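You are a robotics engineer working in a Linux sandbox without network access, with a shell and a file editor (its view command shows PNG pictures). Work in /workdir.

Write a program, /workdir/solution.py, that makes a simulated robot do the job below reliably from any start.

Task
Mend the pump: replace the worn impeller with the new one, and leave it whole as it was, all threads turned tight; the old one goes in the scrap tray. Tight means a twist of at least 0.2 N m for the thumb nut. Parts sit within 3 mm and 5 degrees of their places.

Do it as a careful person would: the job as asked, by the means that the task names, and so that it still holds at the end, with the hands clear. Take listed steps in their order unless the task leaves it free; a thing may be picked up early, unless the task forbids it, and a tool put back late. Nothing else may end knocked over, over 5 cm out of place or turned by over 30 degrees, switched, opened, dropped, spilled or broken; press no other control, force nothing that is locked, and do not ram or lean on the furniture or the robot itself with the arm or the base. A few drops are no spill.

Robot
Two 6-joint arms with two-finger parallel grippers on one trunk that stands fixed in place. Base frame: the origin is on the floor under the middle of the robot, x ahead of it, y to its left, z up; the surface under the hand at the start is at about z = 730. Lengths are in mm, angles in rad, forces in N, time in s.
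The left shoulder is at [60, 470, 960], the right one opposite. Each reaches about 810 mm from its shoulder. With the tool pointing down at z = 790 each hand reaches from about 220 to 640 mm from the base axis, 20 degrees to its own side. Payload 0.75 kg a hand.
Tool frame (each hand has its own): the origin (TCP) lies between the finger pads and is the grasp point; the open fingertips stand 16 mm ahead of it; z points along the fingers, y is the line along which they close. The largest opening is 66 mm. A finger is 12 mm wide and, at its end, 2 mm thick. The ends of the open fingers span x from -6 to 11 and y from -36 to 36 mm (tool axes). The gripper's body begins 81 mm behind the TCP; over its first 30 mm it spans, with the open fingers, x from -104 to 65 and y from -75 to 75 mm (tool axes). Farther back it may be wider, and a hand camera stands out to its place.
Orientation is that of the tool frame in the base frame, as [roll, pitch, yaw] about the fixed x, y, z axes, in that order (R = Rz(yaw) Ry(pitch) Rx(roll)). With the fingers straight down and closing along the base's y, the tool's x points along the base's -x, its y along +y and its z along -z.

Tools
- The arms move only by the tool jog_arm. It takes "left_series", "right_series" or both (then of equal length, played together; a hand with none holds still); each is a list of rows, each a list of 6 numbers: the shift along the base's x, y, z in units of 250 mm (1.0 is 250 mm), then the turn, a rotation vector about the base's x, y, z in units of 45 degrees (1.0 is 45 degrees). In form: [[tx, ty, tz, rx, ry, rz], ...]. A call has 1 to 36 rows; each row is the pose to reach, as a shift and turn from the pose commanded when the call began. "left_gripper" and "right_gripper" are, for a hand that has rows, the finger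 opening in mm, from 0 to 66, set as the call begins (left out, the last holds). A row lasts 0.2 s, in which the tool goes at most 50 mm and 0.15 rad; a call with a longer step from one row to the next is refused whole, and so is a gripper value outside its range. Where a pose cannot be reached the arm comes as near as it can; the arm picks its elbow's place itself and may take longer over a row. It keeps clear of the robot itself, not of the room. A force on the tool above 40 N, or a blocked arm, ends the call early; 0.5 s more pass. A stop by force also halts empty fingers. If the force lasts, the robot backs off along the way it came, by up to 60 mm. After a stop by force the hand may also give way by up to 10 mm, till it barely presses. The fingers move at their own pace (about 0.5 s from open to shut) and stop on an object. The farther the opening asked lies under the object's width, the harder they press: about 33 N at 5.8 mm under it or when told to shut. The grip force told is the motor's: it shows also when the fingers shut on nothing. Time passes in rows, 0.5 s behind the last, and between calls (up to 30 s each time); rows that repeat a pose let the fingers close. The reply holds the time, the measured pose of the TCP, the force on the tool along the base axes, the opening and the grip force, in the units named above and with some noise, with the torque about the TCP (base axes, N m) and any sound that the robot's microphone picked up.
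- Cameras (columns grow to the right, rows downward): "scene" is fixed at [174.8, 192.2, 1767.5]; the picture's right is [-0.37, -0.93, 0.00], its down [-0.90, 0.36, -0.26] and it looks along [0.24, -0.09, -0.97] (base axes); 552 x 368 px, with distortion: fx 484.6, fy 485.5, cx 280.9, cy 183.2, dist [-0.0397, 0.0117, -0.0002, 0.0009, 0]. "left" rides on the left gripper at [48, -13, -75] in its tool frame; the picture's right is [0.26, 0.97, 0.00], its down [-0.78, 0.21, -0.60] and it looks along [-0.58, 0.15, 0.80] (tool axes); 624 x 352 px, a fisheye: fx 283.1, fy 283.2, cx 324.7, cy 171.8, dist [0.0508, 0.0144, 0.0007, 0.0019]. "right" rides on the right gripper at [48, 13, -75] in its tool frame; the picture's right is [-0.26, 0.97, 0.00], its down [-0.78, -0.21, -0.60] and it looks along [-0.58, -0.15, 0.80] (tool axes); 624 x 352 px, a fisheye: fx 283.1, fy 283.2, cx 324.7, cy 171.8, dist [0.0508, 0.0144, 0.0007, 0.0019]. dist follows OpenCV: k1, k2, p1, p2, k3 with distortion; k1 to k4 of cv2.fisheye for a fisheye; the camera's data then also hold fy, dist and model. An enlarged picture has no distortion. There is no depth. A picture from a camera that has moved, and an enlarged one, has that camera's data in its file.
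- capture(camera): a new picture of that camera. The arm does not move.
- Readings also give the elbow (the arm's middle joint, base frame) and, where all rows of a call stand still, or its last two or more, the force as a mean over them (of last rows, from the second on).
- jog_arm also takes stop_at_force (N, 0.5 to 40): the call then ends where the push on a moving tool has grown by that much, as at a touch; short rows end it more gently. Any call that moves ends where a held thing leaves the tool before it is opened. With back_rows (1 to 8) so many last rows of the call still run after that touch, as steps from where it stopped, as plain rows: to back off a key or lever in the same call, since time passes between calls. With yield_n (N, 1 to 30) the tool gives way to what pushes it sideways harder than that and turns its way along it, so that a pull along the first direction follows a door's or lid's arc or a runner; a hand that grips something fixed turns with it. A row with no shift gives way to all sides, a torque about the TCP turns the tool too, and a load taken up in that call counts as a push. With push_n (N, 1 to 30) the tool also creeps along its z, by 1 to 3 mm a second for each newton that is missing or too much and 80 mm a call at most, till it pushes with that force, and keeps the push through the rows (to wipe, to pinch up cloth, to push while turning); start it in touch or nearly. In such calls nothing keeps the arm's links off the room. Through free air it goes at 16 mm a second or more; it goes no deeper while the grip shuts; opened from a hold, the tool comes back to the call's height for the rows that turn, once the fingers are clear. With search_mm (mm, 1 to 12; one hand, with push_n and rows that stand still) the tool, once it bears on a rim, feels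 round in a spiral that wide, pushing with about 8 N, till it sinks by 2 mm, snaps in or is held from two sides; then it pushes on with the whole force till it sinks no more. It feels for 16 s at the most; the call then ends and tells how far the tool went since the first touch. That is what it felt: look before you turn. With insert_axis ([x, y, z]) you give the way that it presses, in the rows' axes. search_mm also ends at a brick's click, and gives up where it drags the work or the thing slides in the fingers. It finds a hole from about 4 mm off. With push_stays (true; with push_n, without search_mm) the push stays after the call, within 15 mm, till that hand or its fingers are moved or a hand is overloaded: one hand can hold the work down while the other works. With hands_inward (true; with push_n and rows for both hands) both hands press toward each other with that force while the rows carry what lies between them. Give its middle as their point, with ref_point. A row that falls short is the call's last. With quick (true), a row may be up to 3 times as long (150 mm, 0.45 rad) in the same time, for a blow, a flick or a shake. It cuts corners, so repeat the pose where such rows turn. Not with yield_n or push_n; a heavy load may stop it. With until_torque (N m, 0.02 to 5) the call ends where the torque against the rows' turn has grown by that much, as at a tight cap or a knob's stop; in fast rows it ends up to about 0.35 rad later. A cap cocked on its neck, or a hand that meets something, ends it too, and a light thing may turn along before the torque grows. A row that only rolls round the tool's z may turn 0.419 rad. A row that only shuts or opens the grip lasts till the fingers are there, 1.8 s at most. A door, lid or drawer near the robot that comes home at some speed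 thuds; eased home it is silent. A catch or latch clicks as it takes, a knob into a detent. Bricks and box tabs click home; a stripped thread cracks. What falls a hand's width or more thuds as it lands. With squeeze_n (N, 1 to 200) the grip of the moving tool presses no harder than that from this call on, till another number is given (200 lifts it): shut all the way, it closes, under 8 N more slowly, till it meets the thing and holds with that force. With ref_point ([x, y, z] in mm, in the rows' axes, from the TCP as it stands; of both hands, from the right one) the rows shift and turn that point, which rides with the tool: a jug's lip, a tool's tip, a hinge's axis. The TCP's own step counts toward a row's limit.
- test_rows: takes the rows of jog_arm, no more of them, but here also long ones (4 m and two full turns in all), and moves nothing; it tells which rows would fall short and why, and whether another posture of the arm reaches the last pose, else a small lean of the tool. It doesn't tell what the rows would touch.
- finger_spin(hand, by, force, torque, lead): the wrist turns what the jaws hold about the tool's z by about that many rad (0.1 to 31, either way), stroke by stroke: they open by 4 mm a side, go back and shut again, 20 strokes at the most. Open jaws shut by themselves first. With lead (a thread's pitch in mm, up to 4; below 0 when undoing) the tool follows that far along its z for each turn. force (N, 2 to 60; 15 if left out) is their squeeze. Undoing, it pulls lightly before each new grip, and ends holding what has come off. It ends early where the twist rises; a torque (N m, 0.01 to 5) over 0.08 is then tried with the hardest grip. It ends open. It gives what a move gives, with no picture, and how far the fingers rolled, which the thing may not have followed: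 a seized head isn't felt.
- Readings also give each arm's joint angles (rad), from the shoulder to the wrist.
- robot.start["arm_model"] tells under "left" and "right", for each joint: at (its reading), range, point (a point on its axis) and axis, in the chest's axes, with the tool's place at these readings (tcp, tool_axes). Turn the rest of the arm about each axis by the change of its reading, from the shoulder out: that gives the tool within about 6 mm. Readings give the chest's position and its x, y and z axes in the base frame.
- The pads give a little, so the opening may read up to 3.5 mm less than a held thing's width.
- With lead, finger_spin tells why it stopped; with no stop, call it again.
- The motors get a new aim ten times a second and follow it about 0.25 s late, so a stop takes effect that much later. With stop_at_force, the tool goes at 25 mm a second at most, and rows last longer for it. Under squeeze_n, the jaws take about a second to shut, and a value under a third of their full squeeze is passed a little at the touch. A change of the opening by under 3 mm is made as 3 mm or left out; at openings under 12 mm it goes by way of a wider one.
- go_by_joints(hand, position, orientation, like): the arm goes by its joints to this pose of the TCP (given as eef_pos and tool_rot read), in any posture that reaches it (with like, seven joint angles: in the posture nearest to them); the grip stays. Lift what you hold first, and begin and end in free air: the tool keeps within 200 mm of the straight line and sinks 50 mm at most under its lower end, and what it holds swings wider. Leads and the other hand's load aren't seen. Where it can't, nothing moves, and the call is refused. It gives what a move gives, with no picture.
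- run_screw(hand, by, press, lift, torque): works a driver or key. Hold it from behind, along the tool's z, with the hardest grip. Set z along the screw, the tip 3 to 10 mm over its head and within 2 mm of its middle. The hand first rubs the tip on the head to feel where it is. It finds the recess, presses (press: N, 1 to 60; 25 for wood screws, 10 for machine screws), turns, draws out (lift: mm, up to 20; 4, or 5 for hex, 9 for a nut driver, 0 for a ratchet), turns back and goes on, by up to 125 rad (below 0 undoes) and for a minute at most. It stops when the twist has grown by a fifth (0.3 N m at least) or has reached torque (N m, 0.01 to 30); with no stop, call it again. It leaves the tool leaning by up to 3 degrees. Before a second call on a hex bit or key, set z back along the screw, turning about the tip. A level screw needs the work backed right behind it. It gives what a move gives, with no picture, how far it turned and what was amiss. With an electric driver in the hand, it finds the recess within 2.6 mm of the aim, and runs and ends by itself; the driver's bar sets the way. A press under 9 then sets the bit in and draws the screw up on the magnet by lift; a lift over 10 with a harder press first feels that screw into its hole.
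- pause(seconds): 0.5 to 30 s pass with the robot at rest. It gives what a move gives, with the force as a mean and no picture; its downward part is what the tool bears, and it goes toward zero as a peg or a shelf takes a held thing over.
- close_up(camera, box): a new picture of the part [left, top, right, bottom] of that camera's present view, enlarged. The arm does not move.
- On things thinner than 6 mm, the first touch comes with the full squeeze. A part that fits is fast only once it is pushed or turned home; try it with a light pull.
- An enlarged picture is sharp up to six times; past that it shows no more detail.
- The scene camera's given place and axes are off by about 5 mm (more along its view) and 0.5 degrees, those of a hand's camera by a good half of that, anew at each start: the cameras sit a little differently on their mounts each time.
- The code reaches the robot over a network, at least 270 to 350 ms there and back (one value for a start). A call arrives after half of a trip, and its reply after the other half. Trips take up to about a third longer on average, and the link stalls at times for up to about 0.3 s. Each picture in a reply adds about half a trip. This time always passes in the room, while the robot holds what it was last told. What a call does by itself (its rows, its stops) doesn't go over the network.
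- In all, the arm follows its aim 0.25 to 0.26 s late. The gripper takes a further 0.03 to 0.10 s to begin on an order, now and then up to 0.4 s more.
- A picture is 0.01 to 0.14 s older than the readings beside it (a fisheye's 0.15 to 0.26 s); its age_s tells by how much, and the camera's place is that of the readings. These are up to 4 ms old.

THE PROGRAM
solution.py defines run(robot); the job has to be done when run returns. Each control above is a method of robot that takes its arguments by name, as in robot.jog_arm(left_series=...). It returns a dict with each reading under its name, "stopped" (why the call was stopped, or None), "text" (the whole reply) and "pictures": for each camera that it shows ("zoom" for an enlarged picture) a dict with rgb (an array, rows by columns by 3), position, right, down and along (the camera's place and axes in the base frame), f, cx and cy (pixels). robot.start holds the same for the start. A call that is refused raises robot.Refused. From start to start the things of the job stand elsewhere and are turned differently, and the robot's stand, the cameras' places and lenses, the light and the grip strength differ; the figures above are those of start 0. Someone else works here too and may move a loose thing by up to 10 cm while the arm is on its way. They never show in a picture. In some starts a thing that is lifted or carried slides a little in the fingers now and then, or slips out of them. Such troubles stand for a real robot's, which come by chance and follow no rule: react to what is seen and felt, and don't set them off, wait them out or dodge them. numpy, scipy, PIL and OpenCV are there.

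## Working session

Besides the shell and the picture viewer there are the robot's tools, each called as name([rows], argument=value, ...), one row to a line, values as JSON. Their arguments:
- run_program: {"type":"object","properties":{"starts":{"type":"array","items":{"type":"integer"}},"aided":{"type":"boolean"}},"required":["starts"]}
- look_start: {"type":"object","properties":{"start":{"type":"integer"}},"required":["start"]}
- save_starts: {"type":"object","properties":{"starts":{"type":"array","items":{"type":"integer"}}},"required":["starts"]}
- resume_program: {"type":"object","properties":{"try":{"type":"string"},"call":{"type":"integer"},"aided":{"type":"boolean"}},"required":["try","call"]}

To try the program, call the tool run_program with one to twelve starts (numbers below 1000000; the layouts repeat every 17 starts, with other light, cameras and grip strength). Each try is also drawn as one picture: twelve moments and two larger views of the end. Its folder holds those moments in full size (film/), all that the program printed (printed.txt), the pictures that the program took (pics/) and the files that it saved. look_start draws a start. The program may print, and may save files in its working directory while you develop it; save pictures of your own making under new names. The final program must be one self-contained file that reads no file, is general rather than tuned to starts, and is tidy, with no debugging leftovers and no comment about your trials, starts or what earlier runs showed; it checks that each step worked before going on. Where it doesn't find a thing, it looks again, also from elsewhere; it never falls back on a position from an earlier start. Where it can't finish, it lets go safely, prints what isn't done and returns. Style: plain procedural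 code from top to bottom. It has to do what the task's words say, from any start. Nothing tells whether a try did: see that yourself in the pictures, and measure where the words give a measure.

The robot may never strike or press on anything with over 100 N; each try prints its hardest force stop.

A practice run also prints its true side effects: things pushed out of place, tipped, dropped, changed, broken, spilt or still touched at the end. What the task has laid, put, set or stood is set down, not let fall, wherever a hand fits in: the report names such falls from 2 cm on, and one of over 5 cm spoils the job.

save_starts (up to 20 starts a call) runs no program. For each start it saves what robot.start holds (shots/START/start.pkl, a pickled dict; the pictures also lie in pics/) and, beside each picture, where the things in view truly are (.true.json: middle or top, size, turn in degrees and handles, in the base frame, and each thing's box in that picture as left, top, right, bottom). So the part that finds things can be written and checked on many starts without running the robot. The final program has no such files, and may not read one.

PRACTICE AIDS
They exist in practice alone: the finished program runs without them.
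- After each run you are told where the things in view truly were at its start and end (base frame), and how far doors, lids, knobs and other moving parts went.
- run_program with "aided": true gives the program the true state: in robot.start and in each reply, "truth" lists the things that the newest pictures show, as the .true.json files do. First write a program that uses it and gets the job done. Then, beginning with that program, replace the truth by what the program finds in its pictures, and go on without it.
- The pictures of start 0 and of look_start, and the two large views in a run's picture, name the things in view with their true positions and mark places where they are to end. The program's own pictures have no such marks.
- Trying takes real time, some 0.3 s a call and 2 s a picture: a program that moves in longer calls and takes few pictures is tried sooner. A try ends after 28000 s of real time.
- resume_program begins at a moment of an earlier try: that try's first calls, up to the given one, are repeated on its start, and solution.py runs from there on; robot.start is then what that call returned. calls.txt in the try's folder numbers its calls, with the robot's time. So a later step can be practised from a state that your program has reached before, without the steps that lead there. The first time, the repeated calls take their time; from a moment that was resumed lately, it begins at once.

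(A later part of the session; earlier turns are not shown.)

```bash
cd /workdir && cat src/p1_geometry.py src/p2_solids.py src/p3_things.py
```

```text
"""Mends the coolant pump: opens it, swaps the impeller, and builds it up again.

Lengths are in mm and angles in rad. A pose is a 4 x 4 matrix. Things are found by fitting
the edges of simple solid models to the pictures; the same fits calibrate each arm.
"""
from itertools import product
from types import SimpleNamespace as Record

import cv2
import numpy as np
from scipy.optimize import least_squares
from scipy.spatial import ConvexHull, cKDTree

UP = np.array([0.0, 0.0, 1.0])


def altered(record, **changes):
    return Record(**{**vars(record), **changes})


# ---------------------------------------------------------------- poses

def rotation(vector):
    return cv2.Rodrigues(np.array(vector, float))[0]


def rotation_vector(matrix):
    skew = np.array([matrix[2, 1] - matrix[1, 2], matrix[0, 2] - matrix[2, 0], matrix[1, 0] - matrix[0, 1]]) / 2
    return skew if np.trace(matrix) > 2.9999 else cv2.Rodrigues(np.array(matrix))[0].ravel()


def make_pose(position=(0, 0, 0), axes=np.eye(3)):
    pose = np.eye(4)
    pose[:3, :3], pose[:3, 3] = axes, position
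    return pose


def upright(position, heading=0.0):
    return make_pose(position, rotation(heading * UP))


def heading_of(pose):
    return np.arctan2(pose[1, 0] - pose[0, 1], pose[0, 0] + pose[1, 1])


def tilt_of(pose):
    return np.arccos(min(pose[2, 2], 1.0))


def inverse(pose):
    return make_pose(-pose[:3, 3] @ pose[:3, :3], pose[:3, :3].T)


def carried(pose, points):
    return np.asarray(points, float) @ pose[:3, :3].T + pose[:3, 3]


def nudged(pose, change):
    """The pose shifted by change[:3] and turned about its own origin by change[3:]."""
    return make_pose(pose[:3, 3] + change[:3], rotation(change[3:]) @ pose[:3, :3])


def raised(pose, height):
    return make_pose(pose[:3, 3] + height * UP, pose[:3, :3])


def difference(goal, pose):
    """The change that nudges pose into goal."""
    return np.r_[goal[:3, 3] - pose[:3, 3], rotation_vector(goal[:3, :3] @ pose[:3, :3].T)]


def length(vectors):
    return np.linalg.norm(vectors, axis=-1)


def unit(vectors):
    return vectors / (length(vectors)[..., None] + 1e-12)


def wrapped(angle):
    return (angle + np.pi) % (2 * np.pi) - np.pi


def circle(radius, count, first=0.0):
    angles = first + np.arange(count) * 2 * np.pi / count
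    return radius * np.c_[np.cos(angles), np.sin(angles)]


# ---------------------------------------------------------------- solids and rays

def tube(radius, low, high, colour, hole=0.0, at=(0, 0), edges=True, shade=0.6):
    """An upright tube or disc; shade says how bright its flank looks beside its top."""
    return Record(planes=None, radius=radius, low=low, high=high, hole=hole, at=np.array(at, float),
                  colour=colour, edges=edges, shade=shade)


def hull(points, colour=None):
    """A convex solid. One without a colour only hides what lies behind it."""
    planes = np.unique(ConvexHull(points).equations.round(5), axis=0)
    return Record(planes=planes, colour=colour, edges=False, shade=0.6)


def box(x, y, z, colour=None, edges=True):
    solid = hull([(a, b, c) for a in x for b in y for c in z], colour)
    solid.corners = np.array([(x[0], y[0]), (x[1], y[0]), (x[1], y[1]), (x[0], y[1])], float)
    solid.low, solid.high, solid.edges = z[0], z[1], edges and colour is not None
    return solid


def first_hit(solid, eye, rays):
    """How far each ray goes till it meets the solid, and whether it meets a level face."""
    with np.errstate(all="ignore"):
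        if solid.planes is not None:
            slope = rays @ solid.planes[:, :3].T
            reach = -(solid.planes[:, :3] @ eye + solid.planes[:, 3]) / slope
            entries = np.where(slope < 0, reach, -np.inf)
            enter, leave = entries.max(1), np.where(slope >= 0, reach, np.inf).min(1)
            level = np.abs(solid.planes[entries.argmax(1), 2]) > 0.9
        else:
            offset = eye[:2] - solid.at
            square, along = (rays[:, :2] ** 2).sum(1), rays[:, :2] @ offset
            outer, inner = (np.sqrt(along ** 2 - square * (offset @ offset - radius ** 2))
                            for radius in (solid.radius, solid.hole))
            faces = np.array([solid.low - eye[2], solid.high - eye[2]])[:, None] / rays[:, 2]
            enter = np.maximum(faces.min(0), (-along - outer) / square)
            leave = np.minimum(faces.max(0), (-along + outer) / square)
            enter = np.where(np.abs(enter * square + along) < inner, (-along + inner) / square, enter)
            level = enter == faces.min(0)
        return np.where((enter < leave) & (enter > 0), enter, np.inf), level


def cast(things, eye, rays):
    """The distance and the expected colour along each ray; NaN where the colour is unknown."""
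    nearest, colours = np.full(len(rays), np.inf), np.full((len(rays), 3), np.nan)
    for thing in things:
        local_eye, local_rays = carried(inverse(thing.pose), eye), rays @ thing.pose[:3, :3]
        for solid in thing.solids:
            distance, level = first_hit(solid, local_eye, local_rays)
            closer = distance < nearest
            nearest[closer] = distance[closer]
            colours[closer] = np.outer(np.where(level[closer], 1.0, solid.shade), solid.colour or [np.nan] * 3)
    return nearest, colours


def line_points(start, end, count):
    """Rows of a point on the line and the line's direction."""
    start, end = np.array(start, float), np.array(end, float)
    points = start + np.outer((np.arange(count) + 0.5) / count, end - start)
    return np.c_[points, np.tile(unit(end - start), (count, 1))]


def outline(solids, eye):
    """Rows of point and direction on all edges of the solids, and on their flanks as seen from the eye."""
    rows = []
    for solid in (solid for solid in solids if solid.edges):
        if solid.planes is not None:
            for start, end in zip(solid.corners, np.roll(solid.corners, -1, 0)):
                count = int(np.clip(length(end - start) / 3, 2, 30))
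                rows += [line_points([*start, z], [*end, z], count) for z in (solid.low, solid.high)]
            continue
        rims, view = [(solid.radius, solid.high), (solid.hole, solid.high)], eye[:2] - solid.at
        if solid.high - solid.low > 0.5:
            rims += [(solid.radius, solid.low), (solid.hole, solid.low)]
        elif abs(eye[2] - solid.high) < 0.3 * length(view):
            continue
        for radius, z in rims:
            if radius:
                ring = circle(1, 4 if radius < 2.5 else 20 if radius < 7 else 40 if radius < 22 else 72)
                level = np.ones(len(ring))
                rows.append(np.c_[solid.at + radius * ring, z * level, -ring[:, 1], ring[:, 0], 0 * level])
        if length(view) > 1.05 * solid.radius and solid.high - solid.low > 5:
            for side in (1, -1):
                angle = np.arctan2(view[1], view[0]) + side * np.arccos(solid.radius / length(view))
                flank = solid.at + circle(solid.radius, 1, angle)[0]
                rows.append(line_points([*flank, solid.low], [*flank, solid.high], 6))
    return np.vstack(rows)


# ---------------------------------------------------------------- the things of the job

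WOOD, GREEN, BRASS, GREY = (205, 175, 125), (45, 85, 68), (215, 160, 45), (180, 178, 180)
DARK, STEEL, MESH, RED = (55, 53, 55), (225, 222, 218), (150, 148, 142), (165, 40, 38)
BROWN, SHADED_BRASS, BLUE = (105, 68, 45), (120, 88, 28), (88, 108, 135)
DULL_STEEL, SHADED_STEEL = (135, 130, 130), (95, 93, 93)
TABLE_TOP, BOARD_TOP = 730.0, 742.0
BOARD_ENDS = np.array([(-180, 140), (-400, 400)])
TABLE_EDGE = -215.0
STUD_SPACING = 66.0
STUD_TOP = 120.0
SHAFT_TOP = 108.0
NUT_TIGHT, NUT_FREE = 108.0, 114.0
LEAFLET = [(165 + 0.35 * z, y, z) for y in range(-260, 261, 40) for z in range(0, 261, 20)]


def make_thing(name, solids, radius, face, headings=1, shiny=False):
    """A thing's origin is the middle of its foot, and face the height of what shows most from above.

    headings says at how many turns, within half a circle, it has to be looked for.
    """
    return Record(name=name, solids=solids, radius=radius, face=face, headings=headings, shiny=shiny,
                  pose=None, seat=None, seated=False, heavy=False, rolls=False)


def make_part(thing, seat, entry, width, pinch, seated=True, heavy=False):
    """A part of the pump: its foot meets its guide at the height entry; it is gripped at the height pinch.

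    One with a tall body can roll on its side.
    """
    return altered(thing, seat=make_pose(seat), seated=seated, entry=entry, width=width, pinch=pinch, heavy=heavy,
                   rolls=thing.solids[0].high > thing.solids[0].radius)


def has_ears(thing):
    return thing.seat is not None and thing.headings > 1


def is_small(thing):
    return thing.radius < 30


def is_overturned(part):
    return tilt_of(part.pose) > (0.5 if is_small(part) else 1.0)


def is_on_back(part):
    return tilt_of(part.pose) > 2.0 and not is_small(part)


def middle_of(part):
    return carried(part.pose, part.face / 2 * UP)


def make_pump():
    solids = [box((-59.6, 59.6), (-79.5, 79.5), (0, 8.3), GREEN), tube(50, 8, 75, GREEN, edges=False),
              tube(55.8, 74, 98, GREEN, 46.2), tube(46.2, 74, 76, SHADED_STEEL, edges=False),
              tube(4, 76, SHAFT_TOP - 0.8, DULL_STEEL, edges=False, shade=0.9),
              tube(3.2, SHAFT_TOP - 0.1, SHAFT_TOP, STEEL),
              box((-68, -30), (-27, 27), (18, 62)), box((30, 82), (-44, -16), (74, 102)),
              box((55, 65), (-245, -235), (0, 16))]
    for side in (1, -1):
        solids += [box((-12, 12), (side * 50, side * 78), (84, 98), GREEN, False),
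                   tube(3, 98, STUD_TOP - 0.8, DULL_STEEL, at=(0, side * STUD_SPACING), shade=0.9),
                   tube(2.1, STUD_TOP - 0.1, STUD_TOP, STEEL, at=(0, side * STUD_SPACING))]
        for end in (1, -1):
            solids += [tube(4.7, 8.3, 11.8, STEEL, at=(end * 48, side * 68)),
                       box((end * 43, end * 68), (side * 80.5, side * 88), (0, 12)),
                       box((end * 60.5, end * 68), (side * 62, side * 88), (0, 12))]
    return make_thing("pump", solids, 75, 110, 8)


def make_impeller(name, colour, seated):
    solids = [tube(40, 0, 3, colour, 4.5), tube(10, 5, 22, colour, 4.5)]
    return make_part(make_thing(name, solids, 44, 5), (0, 0, 78), SHAFT_TOP, 20, 18.5, seated, heavy=True)


def make_cap():
    solids = [tube(9.05, 0, 12, STEEL), tube(7, 13.9, 14, STEEL)]
    return make_part(make_thing("hub cap", solids, 12, 12, shiny=True), (0, 0, 100), SHAFT_TOP, 18, 8)


def make_cover():
    solids = [tube(55.9, 0, 5.8, GREY, 15.1), tube(21.8, 5.8, 24, GREY, 15.1)]
    for side in (1, -1):
        solids += [box((-10.9, 10.9), (side * 53, side * 77.8), (0, 5.8), GREY)]
    return make_part(make_thing("cover", solids, 62, 6, 12), (0, 0, 98), STUD_TOP, 44, 16, heavy=True)


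def make_strainer():
    solids = [tube(26.9, 0, 32.7, DARK), tube(25.6, 0, 34, DARK, edges=False)]
    for side in (1, -1):
        solids += [box((-10.9, 10.9), (side * 24, side * 77.8), (0, 4), DARK)]
    for spot in [(0, 0), *circle(7, 6, np.radians(30)), *circle(13.5, 12), *circle(20, 18, np.radians(10))]:
        solids.append(tube(2.04, 34, 34.1, MESH, at=spot))
    return make_part(make_thing("strainer", solids, 58, 20, 12), (0, 0, 104), STUD_TOP, 54, 20)


def make_nut(name, side):
    solids = [tube(12.75, 6.6, 15.5, BRASS, shade=0.9), tube(7, 0, 6.6, BRASS, shade=0.9),
              tube(3.4, 15.5, 16, SHADED_BRASS), tube(3.4, -0.1, 0, SHADED_BRASS)]
    return make_part(make_thing(name, solids, 15, 16), (0, side * STUD_SPACING, NUT_TIGHT), STUD_TOP, 26, 11.5)


def make_tray():
    solids = [box((-58, 58), (-53, 53), (0, 4), RED, False)]
    for side in (1, -1):
        for x, y in (((-57, 57), (side * 56, side * 60)), ((side * 61, side * 65), (-52, 52))):
            solids += [box(x, y, (23, 25), RED), box(np.multiply(x, 0.95), np.multiply(y, 0.95), (0, 23), RED)]
    for solid in solids:
        solid.shade = 0.9
    return make_thing("scrap tray", solids, 75, 20, 8)


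def make_fingers(width):
    solids = []
    for side in (1, -1):
        corners = [(-4, -1, 18), (11, -1, 18), (-4, 4, 18), (11, 4, 18), (-32, 4, -70), (28, 4, -70),
                   (-32, 36, -50), (28, 36, -50), (-32, 50, -80), (40, 50, -80), (40, 50, -45)]
        solids.append(hull([(x, side * (width / 2 + y), z) for x, y, z in corners]))
    return make_thing("fingers", solids, 0, 0)


def finger_edges(view, fingers, others):
    """The outline of the wide open fingers, which stand dark against what is behind them."""
    lines = [((9.1, 35.86, 14), (17.1, 53.06, -26), 14), ((-1.8, 33.15, 14), (-17.25, 37.45, -29), 14),
             ((7.15, 33, 16), (0.45, 33, 16), 8)]
    rows = np.vstack([line_points(np.multiply(start, side), np.multiply(end, side), count)
                      for side in ((1, 1, 1), (1, -1, 1)) for start, end, count in lines])
    inside = np.c_[np.full(len(rows), 3), 37 * np.sign(rows[:, 1]), np.zeros(len(rows))]
    pixels, ahead, inside = (project(view, carried(fingers.pose, points))
                             for points in (rows[:, :3], rows[:, :3] + 0.1 * rows[:, 3:], inside))
    normals = unit(ahead - pixels) @ [[0, -1], [1, 0]]
    normals *= np.sign(((pixels - inside) * normals).sum(1))[:, None]
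    return Record(points=rows[:, :3], normals=normals, steps=np.tile([1.0, 0, 0], (len(rows), 1)))


def make_plane(height, colour):
    return Record(solids=[box((-2000, 2000), (-2000, 2000), (-1, 0), colour, False)], pose=upright(height * UP))


def make_ground(pump_pose):
    """The table and the board round the pump; while the pump's place is unknown, board everywhere."""
    wide, low = (-2000, 2000), TABLE_TOP - BOARD_TOP
    if pump_pose is None:
        return make_plane(TABLE_TOP, WOOD)
    return Record(solids=[box(wide, wide, (low - 1, low), BLUE, False), box(*BOARD_ENDS, (low, 0), WOOD, False)],
                  pose=pump_pose)


def make_leaflet(pump_pose):
    """The space in which the leaflet leans behind the board."""
    return Record(solids=[hull([*LEAFLET, *np.add(LEAFLET, (200, 0, 0))])], pose=pump_pose)


def is_over_table(bench, pose):
    return bench.pump.pose is None or carried(inverse(bench.pump.pose), pose[:3, 3])[0] > TABLE_EDGE


def ground_level(bench, thing, position):
    """The height at which the thing would stand at this position."""
    if bench.pump.pose is None or thing.name == "pump":
        return BOARD_TOP
    place = carried(inverse(bench.pump.pose), position)[:2]
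    return TABLE_TOP if length(place - np.clip(place, *BOARD_ENDS.T)) > 0.7 * thing.radius else BOARD_TOP


def make_bench(robot):
    """The arms and all things of the job, as they are before it."""
    bench = Record(robot=robot, left=make_arm(robot, "left"), right=make_arm(robot, "right"), ground=make_ground(None),
                   pump=make_pump(), tray=make_tray(), cap=make_cap(), cover=make_cover(), strainer=make_strainer(),
                   worn=make_impeller("worn impeller", BROWN, True), new=make_impeller("new impeller", BRASS, False),
                   nuts=[make_nut("right thumb nut", -1), make_nut("left thumb nut", 1)])
    bench.arm, bench.missing = bench.left, None
    bench.parts = [bench.worn, bench.new, bench.cap, bench.cover, bench.strainer, *bench.nuts]
    return bench


def shifted_solid(solid, offset):
    moved = altered(solid, low=solid.low + offset[2], high=solid.high + offset[2])
    if solid.planes is None:
        moved.at = solid.at + offset[:2]
    else:
        moved.corners = solid.corners + offset[:2]
        moved.planes = np.c_[solid.planes[:, :3], solid.planes[:, 3] - solid.planes[:, :3] @ offset]
    return moved


def assembly(bench, but=None):
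    """The pump with the parts that now sit on it, as one thing."""
    solids = bench.pump.solids + [shifted_solid(solid, part.seat[:3, 3]) for part in bench.parts
                                  if part.seated and part is not but for solid in part.solids]
    return altered(bench.pump, solids=solids)


def others(bench, thing):
    """All things with a known place but this one."""
    loose = [other for other in [bench.tray, *bench.parts] if not other.seated]
    whole = [] if thing.name == "pump" else [assembly(bench, thing)]
    return [other for other in whole + loose if other.pose is not None and other.name != thing.name]


def put_pump(bench, pose):
    bench.pump.pose, bench.ground = pose, make_ground(pose)
    for part in bench.parts:
        if part.seated:
            part.pose = pose @ part.seat


def top_points(thing):
    """Points round the top of each of the thing's solids."""
    rows = []
    for solid in thing.solids:
        if solid.planes is None:
            ring = solid.at + circle(solid.radius, 2 + int(solid.radius / 2))
        else:
            ring = np.linspace(solid.corners, np.roll(solid.corners, 1, 0), 8, endpoint=False).reshape(-1, 2)
        rows.append(np.c_[ring, np.full(len(ring), solid.high)])
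    return carried(thing.pose, np.vstack(rows))
```

```bash
cd /workdir && cat src/p4_vision.py src/p5_arms.py
```

```text
# ---------------------------------------------------------------- pictures

TONE_MIX = np.array([[0.33, 0.33, 0.33], [0.9, 0, -0.9], [-0.75, 1.5, -0.75]])


def tone(colours):
    """Brightness and two hues, on a scale on which differences hardly depend on the light."""
    return np.log(colours + 20.0) @ TONE_MIX.T


def given_pose(picture):
    left, _, right = np.linalg.svd(np.array([picture["right"], picture["down"], picture["along"]]).T)
    return make_pose(picture["position"], left @ right)


def make_view(picture, pose, hiding=()):
    """A picture with its lens, the camera's pose and the things known to stand in the way."""
    grain = 1 if picture.get("model") else 2
    image = cv2.GaussianBlur(picture["rgb"].astype(np.float32), (0, 0), 0.7 * grain)
    return Record(image=image, grain=grain, pose=pose, hiding=list(hiding), model=picture.get("model"),
                  focal=np.array([picture["f"], picture.get("fy", picture["f"])]),
                  middle=np.array([picture["cx"], picture["cy"]]), lens=np.array(picture.get("dist", [0.0] * 5)))


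def project(view, points):
    local = carried(inverse(view.pose), points)
    if view.model == "fisheye":
        angle = np.arctan2(length(local[..., :2]), local[..., 2])
        flat = unit(local[..., :2]) * (angle * np.polyval([*view.lens[::-1], 1], angle ** 2))[..., None]
    else:
        flat = local[..., :2] / np.maximum(local[..., 2:], 1.0)
        square = np.minimum((flat ** 2).sum(-1, keepdims=True), 1.0)
        flat = flat * (1 + square * (view.lens[0] + square * view.lens[1]))
    return flat * view.focal + view.middle


def in_picture(view, pixels, margin=4):
    return ((pixels > margin) & (pixels < np.array(view.image.shape[1::-1]) - 1 - margin)).all(-1)


def sample(image, pixels):
    return cv2.remap(image, pixels.astype(np.float32), None, cv2.INTER_LINEAR, borderMode=cv2.BORDER_REPLICATE)


def visible_edges(view, thing, others):
    """The thing's edge points that should show, each with its normal in the picture and its step in tone."""
    eye = view.pose[:3, 3]
    rows = outline(thing.solids, carried(inverse(thing.pose), eye))
    points, directions = carried(thing.pose, rows[:, :3]), rows[:, 3:] @ thing.pose[:3, :3].T
    pixels = project(view, points)
    normals = unit(project(view, points + 0.1 * directions) - pixels) @ [[0, -1], [1, 0]]
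    aside = unit(np.cross(points - eye, directions))
    aside *= np.sign(((project(view, points + 0.1 * aside) - pixels) * normals).sum(1))[:, None]
    aside *= (1.5 * view.grain / view.focal[0] * length(points - eye))[:, None]
    rays = unit(np.vstack([points, points - aside, points + aside]) - eye)
    distance, colours = cast([thing, *others, *view.hiding], eye, rays)
    _, before, after = np.split(tone(colours), 3)
    keep = (in_picture(view, pixels) & (distance[:len(points)] > length(points - eye) - 3)
            & (length(np.cross(unit(points - eye), directions)) > 0.2))
    if not thing.shiny:
        keep &= length(after - before) > 0.3
    steps = np.nan_to_num(after - before) * (not thing.shiny)
    return Record(points=rows[keep, :3], normals=normals[keep], steps=steps[keep])


def likeness(seen, expected):
    """From 0 to 1: how well steps in tone agree with the expected ones. Where zero is expected, any step does."""
    along = np.clip((seen * unit(expected)).sum(-1), 0, None)
    agreement = along ** 2 / (length(seen) + 1e-6) / (0.5 * length(expected) + 1e-6)
    return np.tanh(np.where(length(expected) > 0, agreement, length(seen) / 0.15))


def match_edges(view, pixels, edges, reach):
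    """For each edge point the likeliest edge in the picture along its normal, and the trust in it."""
    offsets = np.arange(-reach - 2, reach + 2.01, 0.5)
    profile = sample(view.image, pixels[:, None] + view.grain * offsets[:, None] * edges.normals[:, None])
    tones = tone(profile)
    slope = length(profile[:, 4:-2] - profile[:, 2:-4])
    before, here, after = slope[:, :-2], slope[:, 1:-1], slope[:, 2:]
    offsets = offsets[4:-4]
    score = (likeness(tones[:, 7:-1] - tones[:, 1:-7], edges.steps[:, None])
             * ((here >= before) & (here > after)) * np.exp(-0.5 * (offsets / reach) ** 2))
    fine = offsets + 0.25 * np.clip((before - after) / np.minimum(before - 2 * here + after, -1e-6), -1, 1)
    best = np.arange(len(pixels)), score.argmax(1)
    return pixels + view.grain * fine[best][:, None] * edges.normals, np.where(score[best] > 0.15, score[best], 0)


def best_shift(view, pixels, edges, reach):
    """The shift of the whole outline in the picture at which it fits best."""
    span = view.grain * np.arange(-reach, reach + 0.01, 1.5)
    shifts = np.stack(np.meshgrid(span, span), -1).reshape(-1, 2)
    few = slice(None, None, len(pixels) // 300 + 1)
    before, after = (tone(sample(view.image, (pixels + side * view.grain * edges.normals)[few, None] + shifts))
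                     for side in (-2, 2))
    return shifts[likeness(after - before, edges.steps[few, None]).mean(0).argmax()]


def best_heading(view, thing, others):
    """The thing's pose, turned about its own axis to where most of its edges are found."""
    def merit(pose):
        edges = visible_edges(view, altered(thing, pose=pose), others)
        if len(edges.points) < 12:
            return -np.inf
        return (match_edges(view, project(view, carried(pose, edges.points)), edges, 2)[1] - 0.3).sum()

    return max((thing.pose @ upright([0, 0, 0], turn) for turn in 0.035 * np.arange(-45, 45)), key=merit)


def no_fit(thing):
    return Record(pose=thing.pose, share=0.0, count=0, expected=0, least_share=0.0)


def fit(view, thing, others, spread, reach=12, find_edges=visible_edges):
    """Fits the thing's pose to the view; spread says how far each of its six numbers may be off.

    Gives the pose, its covariance, the count and share of the expected edge points that were found,
    and that share among the edges that run in the direction in which it is least.
    """
    change, prior = np.zeros(6), np.diag(np.array(spread, float) ** -2)
    trial = altered(thing)
    for stage, window in enumerate((6, 4, 2.5, 2) if reach else (3, 2)):
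        edges = find_edges(view, trial, others)
        if len(edges.points) < 12:
            return no_fit(thing)
        pixels = project(view, carried(trial.pose, edges.points))
        if reach and stage == 0:
            pixels += best_shift(view, pixels, edges, reach)
        targets, trust = match_edges(view, pixels, edges, window)

        def misses(guess):
            shown = project(view, carried(nudged(thing.pose, guess), edges.points))
            return ((shown - targets) * edges.normals).sum(1) / view.grain

        for step in range(8):
            miss = misses(change)
            slopes = np.array([(misses(change + probe) - miss) / probe.max()
                               for probe in np.diag([0.01] * 3 + [1e-4] * 3)])
            scale = max(0.5, 2 * (window + reach * (stage == 0)) * 0.55 ** step)
            weighted = slopes * trust / (1 + (miss / scale) ** 2) ** 2
            information = weighted @ slopes.T + prior
            change = change - np.linalg.solve(information, weighted @ miss + prior @ change)
        trial.pose = nudged(thing.pose, change)
    play = 0.6 * view.focal[0] / view.grain / length(carried(trial.pose, edges.points) - view.pose[:3, 3])
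    found = (trust > 0) & (np.abs(misses(change)) < np.clip(play, 1, 1.6))
    across = (edges.normals @ circle(1, 24).T) ** 4 + 1e-6
    return Record(pose=trial.pose, covariance=np.linalg.inv(information), share=found.mean(), count=found.sum(),
                  expected=len(found), least_share=(found @ across / across.sum(0)).min())


def look_alikes(view, thing, ground, radius, headings):
    """Poses within radius of the thing's own where the view has its colours, the likeliest first."""
    eye, centre = view.pose[:3, 3], thing.pose[:3, 3]
    cell, half = thing.radius / 14, 19
    tile = min(radius, 0.2 * length(eye - centre))
    span = half + int(tile / cell) + 1
    steps = np.arange(-span, span + 1) * cell
    grid = np.stack([*np.meshgrid(steps, steps), np.full((len(steps),) * 2, thing.face)], -1)
    inner = slice(span - half, span + half + 1)
    image = cv2.GaussianBlur(view.image, (0, 0), 0.4 * cell * view.focal[0] / length(eye - centre))
    count = int(np.ceil((radius - tile) / (2 * tile)))
    found = []
    for index in np.ndindex(2 * count + 1, 2 * count + 1):
        middle = centre + 2 * tile * np.array([index[0] - count, index[1] - count, 0])
        pixels, rays = project(view, middle + grid), unit(middle + grid - eye)
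        shown = in_picture(view, pixels, 0)
        shown &= np.isinf(cast(view.hiding, eye, rays.reshape(-1, 3))[0]).reshape(shown.shape)
        if shown.sum() < 600:
            continue
        real = tone(sample(image, pixels)).astype(np.float32)
        real[~shown] = np.median(real[shown], 0)
        for heading in headings:
            trial = altered(thing, pose=upright(middle, heading))
            model = tone(cast([trial, ground], eye, rays[inner, inner].reshape(-1, 3))[1])
            model = np.nan_to_num(model - np.nanmean(model, 0)).astype(np.float32)
            model = cv2.GaussianBlur(model.reshape(2 * half + 1, -1, 3), (0, 0), 0.7)
            contrast = cv2.matchTemplate(real, model, cv2.TM_CCOEFF) / ((model ** 2).sum() + 1e-6)
            score = cv2.matchTemplate(real, model, cv2.TM_CCOEFF_NORMED) * np.clip(2 * contrast, 0, 1)
            row, column = np.unravel_index(score.argmax(), score.shape)
            found.append((score.max(), upright(middle + [steps[column + half], steps[row + half], 0], heading)))
    return [pose for score, pose in sorted(found, key=lambda item: -item[0]) if score > 0.3]


# ---------------------------------------------------------------- arms

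JOINTS = [0, 1, 3, 4, 5, 6]
WRIST_TO_TCP = 200.0
EASY_REACH, EASY_LADEN_REACH = 590.0, 566.0
FULL_REACH, FULL_LADEN_REACH = 598.0, 580.0


def read_pose(reply, side):
    roll, pitch, yaw = reply[side + "_tool_rot"]
    return make_pose(reply[side + "_eef_pos"], rotation([0, 0, yaw]) @ rotation([0, pitch, 0]) @ rotation([roll, 0, 0]))


def make_arm(robot, side):
    """An arm's model and state. offsets, shift and mount are what calibration finds."""
    model, sign = robot.start["arm_model"][side], 1 if side == "left" else -1
    chest = np.array(robot.start["chest position"])
    left, _, right = np.linalg.svd(np.array(model["tool_axes"]).T)
    tool, camera = read_pose(robot.start, side), given_pose(robot.start["pictures"][side])
    mount = make_pose([48.2, -12.7 * sign, -74.6], tool[:3, :3].T @ camera[:3, :3])
    arm = Record(robot=robot, side=side, sign=sign, zero=np.array(model["at"])[JOINTS],
                 points=np.array(model["point"])[JOINTS] + chest, axes=unit(np.array(model["axis"])[JOINTS]),
                 home=make_pose(model["tcp"] + chest, left @ right), given_mount=mount, mount=mount,
                 camera_shift=camera[:3, 3] - (tool @ mount)[:3, 3], offsets=np.zeros(6), shift=np.zeros(3),
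                 trim=np.zeros(6), lens=robot.start["pictures"][side], calibrated=False, held=None, grasp=None,
                 heard="", barred=[])
    take_readings(arm, robot.start)
    arm.aim = arm.joints
    return arm


def forward(arm, joints):
    """The tool's pose at these joint angles, and its change with each of them."""
    pose, axes, points = np.eye(4), [], []
    for axis, point, angle in zip(arm.axes, arm.points, joints - arm.zero):
        axes.append(pose[:3, :3] @ axis)
        points.append(carried(pose, point))
        turn = rotation(axis * angle)
        pose = pose @ make_pose(point - turn @ point, turn)
    pose = pose @ arm.home
    return pose, np.c_[np.cross(axes, pose[:3, 3] - points), axes].T


def backward(arm, pose, joints):
    """The joint angles near the given ones that bring the tool nearest to the pose."""
    weights = np.array([1, 1, 1, 200, 200, 200])
    for _ in range(40):
        reached, slopes = forward(arm, joints)
        slopes = slopes * weights[:, None]
        step = np.linalg.solve(slopes.T @ slopes + np.eye(6), slopes.T @ (difference(pose, reached) * weights))
        joints = joints + step * min(1.0, 0.3 / (np.abs(step).max() + 1e-12))
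        if np.abs(step).max() < 1e-5:
            break
    return joints


def tool_pose(arm, joints=None):
    """Where the tool truly is at these joint readings, or at the present ones."""
    return make_pose(arm.shift) @ forward(arm, (arm.joints if joints is None else joints) + arm.offsets)[0]


def bearing(arm, position):
    away = position - arm.points[1] - arm.shift
    return np.arctan2(away[1], away[0])


def joints_for(arm, pose, near=None):
    """The joint readings at which the tool truly has the pose: near the given ones, or with the forearm upright."""
    if near is None:
        outward = bearing(arm, pose[:3, 3])
        roll = wrapped(np.arctan2(-pose[1, 0], -pose[0, 0]) - outward)
        near = joints_for(arm, pose, np.array([-arm.sign * outward, 0.4, 1.2, 0, 1.5, arm.sign * roll]))
        if np.cos(near[3]) < 0:
            near[3:] = near[3] + np.pi, -near[4], near[5] + np.pi
        near = wrapped(near)
    return backward(arm, make_pose(-arm.shift) @ pose, near + arm.offsets) - arm.offsets


def hand_pose(position, heading, lean=0.0):
    """The tool pointing down, with the camera looking along heading and the fingers leant that way."""
    return make_pose(position, rotation(heading * UP) @ rotation([0, -lean, 0]) @ np.diag([-1.0, 1, -1]))


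def needed_lean(arm, pose, reach):
    """How far the tool has to lean outward about its TCP for the wrist to be within reach."""
    for lean in np.arange(0, 0.7, 0.005):
        if length(carried(leant(arm, pose, lean), -WRIST_TO_TCP * UP) - arm.shift - arm.points[1]) <= reach:
            break
    return lean


def leant(arm, pose, lean):
    outward = bearing(arm, pose[:3, 3])
    return nudged(pose, lean * np.array([0, 0, 0, np.sin(outward), -np.cos(outward), 0]))


def take_readings(arm, reply):
    side = arm.side
    arm.joints = backward(arm, read_pose(reply, side), np.array(reply[side + "_joint angles"])[JOINTS])
    arm.force, arm.torque = np.array(reply[side + "_ft_force"]), np.array(reply[side + "_torque"])
    arm.width, arm.squeeze = reply[side + "_grip_width"], reply[side + "_grip_force"]
    arm.heard += reply.get("heard") or ""
    if arm.held:
        arm.held.pose = tool_pose(arm) @ arm.grasp


def holds(arm, part):
    return abs(arm.width + 1.0 - part.width) < 3 and arm.squeeze > 10


def is_laden(arm):
    return arm.held is not None and arm.held.heavy


def lead(arm, joints, way=0.0):
    """How far the aim has to lie from the joints to bear their sag and to move them the given way."""
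    reach = length((forward(arm, joints)[0][:3, 3] - arm.points[1])[:2])
    sag = np.array([0, -0.051 * reach, -6.5, 0, 0, 0]) + is_laden(arm) * np.array([0, -0.009 * reach, -2, 0, 0, 0])
    friction = np.array([2.3, 8 + 0.027 * reach, 5.5, 2.3, 4.5, 2.5])
    return arm.trim + (sag + way * friction) / 1000


def anchor(arm):
    """Sets the robot's aim to a known pose, at which the arm stays where it is."""
    arm.aim = arm.joints + lead(arm, arm.joints)
    pose = forward(arm, arm.aim)[0]
    angles = [np.arctan2(pose[2, 1], pose[2, 2]), -np.arcsin(pose[2, 0]), np.arctan2(pose[1, 0], pose[0, 0])]
    try:
        take_readings(arm, arm.robot.go_by_joints(hand=arm.side, position=pose[:3, 3].tolist(),
                                                  orientation=[float(angle) for angle in angles]))
    except arm.robot.Refused:
        arm.aim = arm.joints


def send(arm, changes, aim, opening=None, **options):
    """One call whose rows are these changes of pose, and which ends at the aim. Tells if a torque stopped it."""
    options[arm.side + "_series"] = (np.array(changes) / ([250] * 3 + [np.pi / 4] * 3)).tolist()
    if opening is not None:
        options[arm.side + "_gripper"] = float(np.clip(opening, 0, 66))
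    reply = arm.robot.jog_arm(**options)
    take_readings(arm, reply)
    arm.aim = aim
    stop = reply["stopped"] or ("out of reach" if "out of reach" in reply["text"] else "")
    if stop:
        anchor(arm)
    if arm.held and not holds(arm, arm.held):
        raise RuntimeError("the %s slipped out of the fingers" % arm.held.name)
    if stop == "out of reach":
        arm.barred.append(tool_pose(arm))
    if stop and "torque grew" not in stop:
        raise RuntimeError("the %s arm fell short: %s" % (arm.side, stop))
    return bool(stop)


def play(arm, aims, opening=None):
    start, changes, turn = forward(arm, arm.aim)[0], [], np.zeros(3)
    for aim in aims:
        change = difference(forward(arm, aim)[0], start)
        turn = min((change[3:], change[3:] - 2 * np.pi * unit(change[3:])), key=lambda way: length(way - turn))
        changes.append(np.r_[change[:3], turn])
    send(arm, changes, aims[-1], opening)


def follow(arm, path, opening=None):
    """Moves through joint readings, leading each joint by its sag and friction. Tells which way each last went.

    The shoulder of an outstretched arm has little strength to spare, so it is raised only slowly.
    """
    aims, passed, way = [], arm.joints, np.zeros(6)
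    for joints in path:
        moving = np.abs(joints - passed) > 0.0004
        way, passed = np.where(moving, np.sign(joints - passed), way), np.where(moving, joints, passed)
        aims.append(joints + lead(arm, joints, way))
    aims += [aims[-1], passed + lead(arm, passed)]
    rows = [arm.aim]
    for aim in aims:
        step = difference(forward(arm, aim)[0], forward(arm, rows[-1])[0])
        strain = (rows[-1][1] - aim[1]) / 0.02 if aim[2] < 1.0 else 0
        count = int(max(length(step[:3]) / 48, length(step[3:]) / 0.145, strain))
        rows += list(np.linspace(rows[-1], aim, count + 2)[1:])
    for first in range(1, len(rows), 30):
        play(arm, rows[first:first + 30], opening)
    return way


def straight_path(arm, goal, step):
    """Joint readings that take the tool along a straight line to the goal, easing off at the end."""
    start, end = tool_pose(arm)[:3, 3], joints_for(arm, goal)
    turned = np.abs(end - arm.joints)
    rows = max(length(goal[:3, 3] - start) / step, (turned[0] + turned[3] + turned[5]) / 0.13, turned.max() / 0.1)
    rows = int(np.ceil(rows + 1e-6))
    shares = np.arange(1, rows + 1) / rows
    if rows > 1 and step > 10:
        shares = np.r_[0.4 / rows, shares[:-1], 1 - 0.3 / rows, 1]
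    path = []
    for share in shares:
        joints = arm.joints + share * (end - arm.joints)
        pose = make_pose(start + share * (goal[:3, 3] - start), tool_pose(arm, joints)[:3, :3])
        path.append(joints_for(arm, pose, joints))
    return path


def move(arm, goal, step=35.0, opening=None, free=True):
    """Moves the tool straight to the goal by step mm a row. In free air what it misses by trims the aim."""
    lean = needed_lean(arm, goal, FULL_LADEN_REACH if is_laden(arm) else FULL_REACH)
    path = straight_path(arm, leant(arm, goal, lean), step)
    way = follow(arm, path, opening)
    if free:
        arm.trim += 0.2 * np.abs(way) * np.clip(path[-1] - arm.joints, -0.01, 0.01)


def settle(arm, goal, tolerance=0.6):
    """Brings the tool exactly to a goal close by, sparing the shoulder, whose friction is the largest."""
    weights, costs = np.array([1, 1, 0.6, 60, 60, 60]), np.diag([5.0, 200, 20, 5, 5, 5])
    for _ in range(4):
        miss = difference(goal, tool_pose(arm))
        if length(miss[:2]) < tolerance and abs(miss[2]) < 2 * tolerance and length(miss[3:]) < 0.012:
            return
        slopes = forward(arm, arm.joints + arm.offsets)[1] * weights[:, None]
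        step = np.linalg.solve(slopes.T @ slopes + costs ** 2, slopes.T @ (miss * weights))
        if abs(step[1]) < 0.0015:
            slopes[:, 1] = 0
            step = np.linalg.solve(slopes.T @ slopes + costs ** 2, slopes.T @ (miss * weights))
        target = arm.joints + step
        way = follow(arm, [target])
        arm.trim += 0.2 * np.abs(way) * np.clip(target - arm.joints, -0.004, 0.004)


def set_fingers(arm, opening, rows=3):
    send(arm, np.zeros((rows, 6)), arm.aim, opening)


def roll(arm, end, opening=None, step=0.41, **options):
    """Sets the fingers, waits for them, and turns the last joint alone to the angle end, by step a row."""
    angle = end - arm.aim[5]
    axis = forward(arm, arm.aim)[1][3:, 5]
    shares = np.r_[np.zeros(0 if opening is None else 3), np.linspace(0, 1, int(abs(angle) / step) + 2)[1:]]
    return send(arm, np.outer(shares, np.r_[0, 0, 0, angle * axis]), np.r_[arm.aim[:5], end], opening, **options)
```

```bash
cd /workdir && cat src/p6_looking.py
```

```text
# ---------------------------------------------------------------- looking and calibrating

FREE = (40, 40, 40, 0.2, 0.2, 0.2)
STANDING = (20, 20, 0.7, 0.002, 0.002, 0.1)
HALF_HIDDEN = (2, 2, 0.7, 0.002, 0.002, 0.02)
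FROM_AFAR = (20, 20, 5, 0.005, 0.005, 0.2)
LYING = (20, 20, 0.7, 0.05, 0.05, 0.2)
TIPPED = (20, 20, 8, 0.3, 0.3, 0.2)
IN_HAND = (1.5, 1.5, 1.5, 0.01, 0.01, 0.03)
SLID = (5, 5, 5, 0.12, 0.12, 0.1)
TRAVEL_HEIGHT = BOARD_TOP + 182


def hand_view(arm, picture):
    """The view of a picture of the arm's camera; its given place also tells the joints' newest readings."""
    tool = make_pose(-arm.camera_shift) @ given_pose(picture) @ inverse(arm.given_mount)
    arm.joints = backward(arm, tool, arm.joints)
    fingers = make_fingers(arm.width)
    fingers.pose = tool_pose(arm)
    if arm.held:
        arm.held.pose = fingers.pose @ arm.grasp
    return make_view(picture, fingers.pose @ arm.mount, [fingers])


def look(arm):
    return hand_view(arm, arm.robot.capture(camera=arm.side)["pictures"][arm.side])


def enlarge(robot, camera, view, thing):
    """An enlarged picture of the thing and of what is round it."""
    middle = carried(thing.pose, thing.face * UP)
    limits = np.array(view.image.shape[1::-1])
    half = view.focal[0] * (1.3 * thing.radius + 28) / length(middle - view.pose[:3, 3])
    size = int(np.clip(2 * half, 70, limits.min()))
    corner = np.clip(project(view, middle) - size / 2, 0, limits - size).astype(int).tolist()
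    return robot.close_up(camera=camera, box=corner + [edge + size for edge in corner])["pictures"]["zoom"]


def look_closely(arm, thing):
    if not is_small(thing):
        return look(arm)
    lens = make_view(arm.lens, tool_pose(arm) @ arm.mount)
    return hand_view(arm, enlarge(arm.robot, arm.side, lens, thing))


def scene_view(picture):
    return make_view(picture, given_pose(picture))


def support(result):
    """How strongly a fit is borne out: by the edge points that were found, less those that were not."""
    return 3 * result.count - result.expected


def best_fit(view, bench, thing, poses, spread, enough=0.7):
    """The best of the fits that begin at these poses. The round body of a part with ears fits at any heading."""
    best, known = no_fit(thing), [bench.ground, *others(bench, thing)]
    for pose in poses:
        result = fit(view, altered(thing, pose=pose), known, spread)
        if result.share > best.share and (thing.rolls or abs(result.pose[2, 2]) > 0.7):
            best = result
        if best.share > enough:
            break
    if has_ears(thing) and spread[5] >= 0.1 and best.share > 0.3 and abs(best.pose[2, 2]) > 0.7:
        turned = altered(thing, pose=best_heading(view, altered(thing, pose=best.pose), known))
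        best = max(best, fit(view, turned, known, spread), key=support)
    return best


def is_found(thing, result):
    enough = 0.75 if thing.shiny else 0.4 if thing.name == "pump" else 0.5
    return result.share > enough and result.least_share > 0.15 and result.count > 25


def fallen_poses(part):
    """How a part may lie at its place: tipped any way or, if it is small, on its head or side."""
    tilts = [(0, 0), *circle(0.25, 4), *circle(0.6, 6)]
    if is_small(part):
        tilts = [(np.pi, 0), *tilts, *circle(np.pi / 2, 10), *circle(2.7, 5)]
    standing = upright(middle_of(part), heading_of(part.pose))
    return [nudged(standing, [0, 0, 0, *tilt, 0]) @ make_pose(-part.face / 2 * UP) for tilt in tilts]


def lying_poses(bench, part):
    """How a large part may lie on the ground at its place: on its back, or on its side and one of its ears."""
    radius, top = part.solids[0].radius, max(solid.high for solid in part.solids)
    place = [*middle_of(part)[:2], ground_level(bench, part, part.pose[:3, 3])]
    heading = np.arctan2(-part.pose[0, 1], part.pose[1, 1])
    poses = [upright(place, heading) @ make_pose(top * UP, rotation([0, np.pi, 0]))]
    if part.rolls:
        for turn, side, rolled in product((0, 0.25, -0.25), (1, -1), (0.2, -0.2)):
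            tipped = make_pose([-side * top / 2, 0, radius], rotation([0, side * np.pi / 2, 0]) @ rotation(rolled * UP))
            poses.append(upright(place, heading + turn) @ tipped)
    return poses


def identify(view, bench, thing, spread):
    """Fits a thing that stands about at its pose or, if it is a part, one that has fallen there."""
    turns = (0, 0.13, -0.13, np.pi / 2) if thing.headings > 1 and spread is FROM_AFAR else (0,)
    poses = [thing.pose @ upright([0, 0, 0], turn) for turn in turns]
    result = best_fit(view, bench, thing, poses, TIPPED if tilt_of(thing.pose) > 0.01 else spread)
    enough, gain = (0.88, 0.06) if is_small(thing) else (0.66, 0.12)
    if thing.seat is not None and result.share < enough:
        fallen = best_fit(view, bench, thing, fallen_poses(thing), TIPPED, enough + 0.04)
        if not is_small(thing):
            lying = best_fit(view, bench, thing, lying_poses(bench, thing), LYING)
            fallen = max(fallen, lying, key=support)
        if fallen.share > result.share + gain:
            return fallen
    return result


def note_pose(bench, thing, pose):
    """Notes where the thing is. If it is nearly upright it stands, at the nearer of its two like headings."""
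    if tilt_of(pose) < 0.06:
        last = 0.0 if thing.pose is None else heading_of(thing.pose)
        pose = upright(pose[:3, 3], last + wrapped(2 * (heading_of(pose) - last)) / 2)
    if thing.name == "pump":
        put_pump(bench, pose)
    else:
        thing.pose = pose


def sight(arm, bench, thing):
    """Fits the thing, or the pump if it sits on that, where it is thought to be. Tells whether it is there."""
    thing = assembly(bench) if thing.seated or thing is bench.pump else thing
    result = identify(look_closely(arm, thing), bench, thing, HALF_HIDDEN if arm.held else STANDING)
    if arm.held and result.count < 70:
        return result.expected < 40 or result.share > 0.3
    if is_found(thing, result):
        note_pose(bench, thing, result.pose)
    return is_found(thing, result)


def guesses(bench, thing, view, centre, radius):
    """Poses within radius of centre at which the view shows the thing's like.

    The leaflet with its drawings is left out, and so is what is known to stand on the board or table.
    Higher up, the thing is seen against the dark pump.
    """
    on_ground = centre[2] == BOARD_TOP
    if on_ground:
        known, colours = [other for other in others(bench, thing) if other is not bench.tray], [WOOD, BLUE]
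    else:
        known, colours = [nut for nut in bench.nuts if nut is not thing], [GREEN]
    if bench.pump.pose is not None:
        known.append(make_leaflet(bench.pump.pose))
    headings = np.arange(thing.headings) * np.pi / thing.headings
    trial, view = altered(thing, pose=upright(centre)), altered(view, hiding=view.hiding + known)
    for colour in colours:
        poses = look_alikes(view, trial, make_plane(centre[2], colour), radius, headings)
        for pose in [pose for pose in poses if is_over_table(bench, pose)][:3]:
            level = ground_level(bench, thing, pose[:3, 3]) if on_ground else centre[2]
            ray = pose[:3, 3] - view.pose[:3, 3]
            yield nudged(pose, [*ray * (level - centre[2]) / ray[2], 0, 0, 0])


def spot(bench, thing, poses, closer_view):
    """Makes sure in a closer view of each pose whether the thing is there. Gives its pose, or None."""
    for pose in poses:
        trial = altered(thing, pose=pose)
        result = identify(closer_view(trial), bench, trial, FROM_AFAR)
        if is_found(thing, result) and result.count > min(1.25 * thing.radius, 70):
            return result.pose


def spot_from_afar(bench, thing):
    view = scene_view(bench.robot.capture(camera="scene")["pictures"]["scene"])
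    pose = spot(bench, thing, guesses(bench, thing, view, np.array([430, 50, BOARD_TOP]), 420),
                lambda trial: scene_view(enlarge(bench.robot, "scene", view, trial)))
    if pose is not None:
        note_pose(bench, thing, upright([*pose[:2, 3], ground_level(bench, thing, pose[:3, 3])], heading_of(pose)))
    return pose is not None


def spot_from_hand(arm, bench, thing, place, turn):
    """Looks for the thing round the place, from above and from the side given by turn. A part may lie on the pump."""
    def poses():
        near_pump = thing.seat is not None and length(place - bench.pump.pose[:2, 3]) < 200
        if near_pump:
            yield bench.pump.pose @ thing.seat
        yield from guesses(bench, thing, view, np.r_[place, BOARD_TOP], 150)
        if near_pump:
            for height in (thing.entry, thing.entry - 11, thing.seat[2, 3], 8, 85, 135):
                yield from guesses(bench, thing, view, carried(bench.pump.pose, height * UP), 90)

    heading = bearing(arm, np.r_[place, 0]) + turn
    lift(arm)
    move(arm, hand_pose([*(place - circle(60, 1, heading)[0]), TRAVEL_HEIGHT + 40], heading),
         opening=None if arm.held else 66)
    view = look(arm)
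    pose = spot(bench, thing, poses(), lambda trial: look_closely(arm, trial) if is_small(thing) else view)
    if pose is not None:
        note_pose(bench, thing, pose)
    return pose is not None


def search(bench, thing):
    """Looks for a thing round its last place, then with the scene camera, then with each hand all over the table."""
    thing = assembly(bench) if thing.seated or thing is bench.pump else thing
    if thing.pose is not None:
        if any(spot_from_hand(bench.arm, bench, thing, thing.pose[:2, 3], turn) for turn in (0, 1.0, -1.0)):
            return
    rest(bench.arm)
    if spot_from_afar(bench, thing):
        return
    swing_arms(bench, 1.0)
    found = spot_from_afar(bench, thing)
    swing_arms(bench, -1.0)
    if found:
        return
    for arm in (bench.left, bench.right):
        found = any(spot_from_hand(arm, bench, thing, np.array([x, arm.sign * y]), 0)
                    for x, y in [(380, 470), (520, 420), (520, 230), (360, 230), (380, 60)])
        rest(arm)
        if found:
            return
    raise RuntimeError("the %s is not to be found" % thing.name)


def lift(arm):
    """Takes the hand straight up to where it clears everything."""
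    here = tool_pose(arm)
    if here[2, 3] < TRAVEL_HEIGHT - 8:
        move(arm, raised(here, TRAVEL_HEIGHT - here[2, 3]), 25)


def rest(arm):
    """Takes the hand up and aside, out of the way of the other arm and of the scene camera."""
    pose = hand_pose(arm.points[1] + [270, arm.sign * 130, 50], arm.sign * 0.45)
    if length(difference(pose, tool_pose(arm))) > 30:
        lift(arm)
        move(arm, pose, 45)


def swing_arms(bench, angle):
    """Turns both resting arms outward about their first joints."""
    for arm in (bench.left, bench.right):
        follow(arm, np.linspace(arm.joints, arm.joints - [angle, 0, 0, 0, 0, 0], 12)[1:])


def solve_calibration(arm, bench, sightings, mount, mount_spread):
    """Finds the joints' offsets, the arm's shift and the camera's mount that explain the sightings of the pump."""
    spread = np.r_[np.full(6, 0.05), np.full(3, 15.0), mount_spread]

    def misses(guess):
        arm.offsets, arm.shift, arm.mount = guess[:6], guess[6:9], nudged(mount, guess[9:])
        rows = [guess / spread]
        for joints, seen, covariance in sightings:
            noise = np.linalg.cholesky(covariance + np.diag([0.2] * 3 + [0.0015] * 3) ** 2)
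            miss = difference(tool_pose(arm, joints) @ arm.mount @ seen, bench.pump.pose)
            rows.append(np.linalg.solve(noise, miss))
        return np.concatenate(rows)

    misses(least_squares(misses, np.zeros(15), x_scale=spread, loss="soft_l1", f_scale=2.0).x)


def sight_pump(view, bench):
    """Fits the pump to a view whose direction may still be off by several degrees."""
    whole, eye = assembly(bench), view.pose[:3, 3]
    result = best_fit(view, bench, whole, [whole.pose], FREE)
    if result.share > 0.7:
        return result
    poses = [whole.pose]
    for pose in look_alikes(view, whole, bench.ground, 60, heading_of(whole.pose) + np.array([0, 0.08, -0.08]))[:4]:
        expected, seen = (unit(place[:3, 3] + whole.face * UP - eye) for place in (whole.pose, pose))
        swing = make_pose(eye, rotation(np.cross(expected, seen))) @ make_pose(-eye)
        poses += [swing @ make_pose(whole.pose[:3, 3], pose[:3, :3]), pose]
    return best_fit(view, bench, whole, poses, FREE)


def stations(arm, bench):
    """Hand poses from which the camera sees the pump in several different ways."""
    centre = bench.pump.pose[:3, 3]
    outward = bearing(arm, centre)
    beyond = length((centre - arm.points[1])[:2]) - 600
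    poses = []
    for back, height, turn, lean in [(90, 250, 0, 0.1), (40, 200, 1.3, 0), (40, 200, -1.3, 0), (140, 190, 0, 0.4),
                                     (50, 190, 0.5, 0), (60, 220, -0.5, 0), (100, 230, 0.8, 0.2)]:
        if beyond > 0:
            back, turn, lean = back + beyond, 0.4 * turn, lean + 0.1 + beyond / 500
        pose = hand_pose(centre + [*circle(-back, 1, outward)[0], height], outward + turn)
        poses.append(leant(arm, pose, lean))
    return poses


def calibrate(arm, bench):
    """Looks at the pump from several poses, and at the fingers, to learn where the hand truly is."""
    sightings, brightest = [], 0
    for pose in stations(arm, bench):
        move(arm, pose, opening=66)
        view = look(arm)
        brightest = np.maximum(brightest, view.image)
        result = sight_pump(view, bench)
        if result.share > 0.55 and result.count > 100:
            sightings.append((arm.joints, inverse(view.pose) @ result.pose, result.covariance))
            solve_calibration(arm, bench, sightings, arm.given_mount, [2.5] * 3 + [0.005] * 3)
        if len(sightings) == 4:
            break
    view.image, view.pose = brightest, arm.given_mount
    fingers = max((fit(view, Record(pose=make_pose(depth * UP)), [], [4] * 3 + [0.005] * 3, 20, finger_edges)
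                   for depth in (0, -3, 3, -6, 6)), key=lambda result: result.share)
    if len(sightings) < 2 or fingers.share < 0.75:
        bench.missing = bench.pump
        raise RuntimeError("the %s hand's camera could not be calibrated" % arm.side)
    solve_calibration(arm, bench, sightings, inverse(fingers.pose) @ arm.given_mount, [0.25] * 3 + [0.003] * 3)
    arm.calibrated = True


def take_over(bench, arm):
    """Gets the other arm out of the way, and this one ready."""
    rest(bench.right if arm is bench.left else bench.left)
    bench.arm = arm
    if not arm.calibrated:
        calibrate(arm, bench)
```

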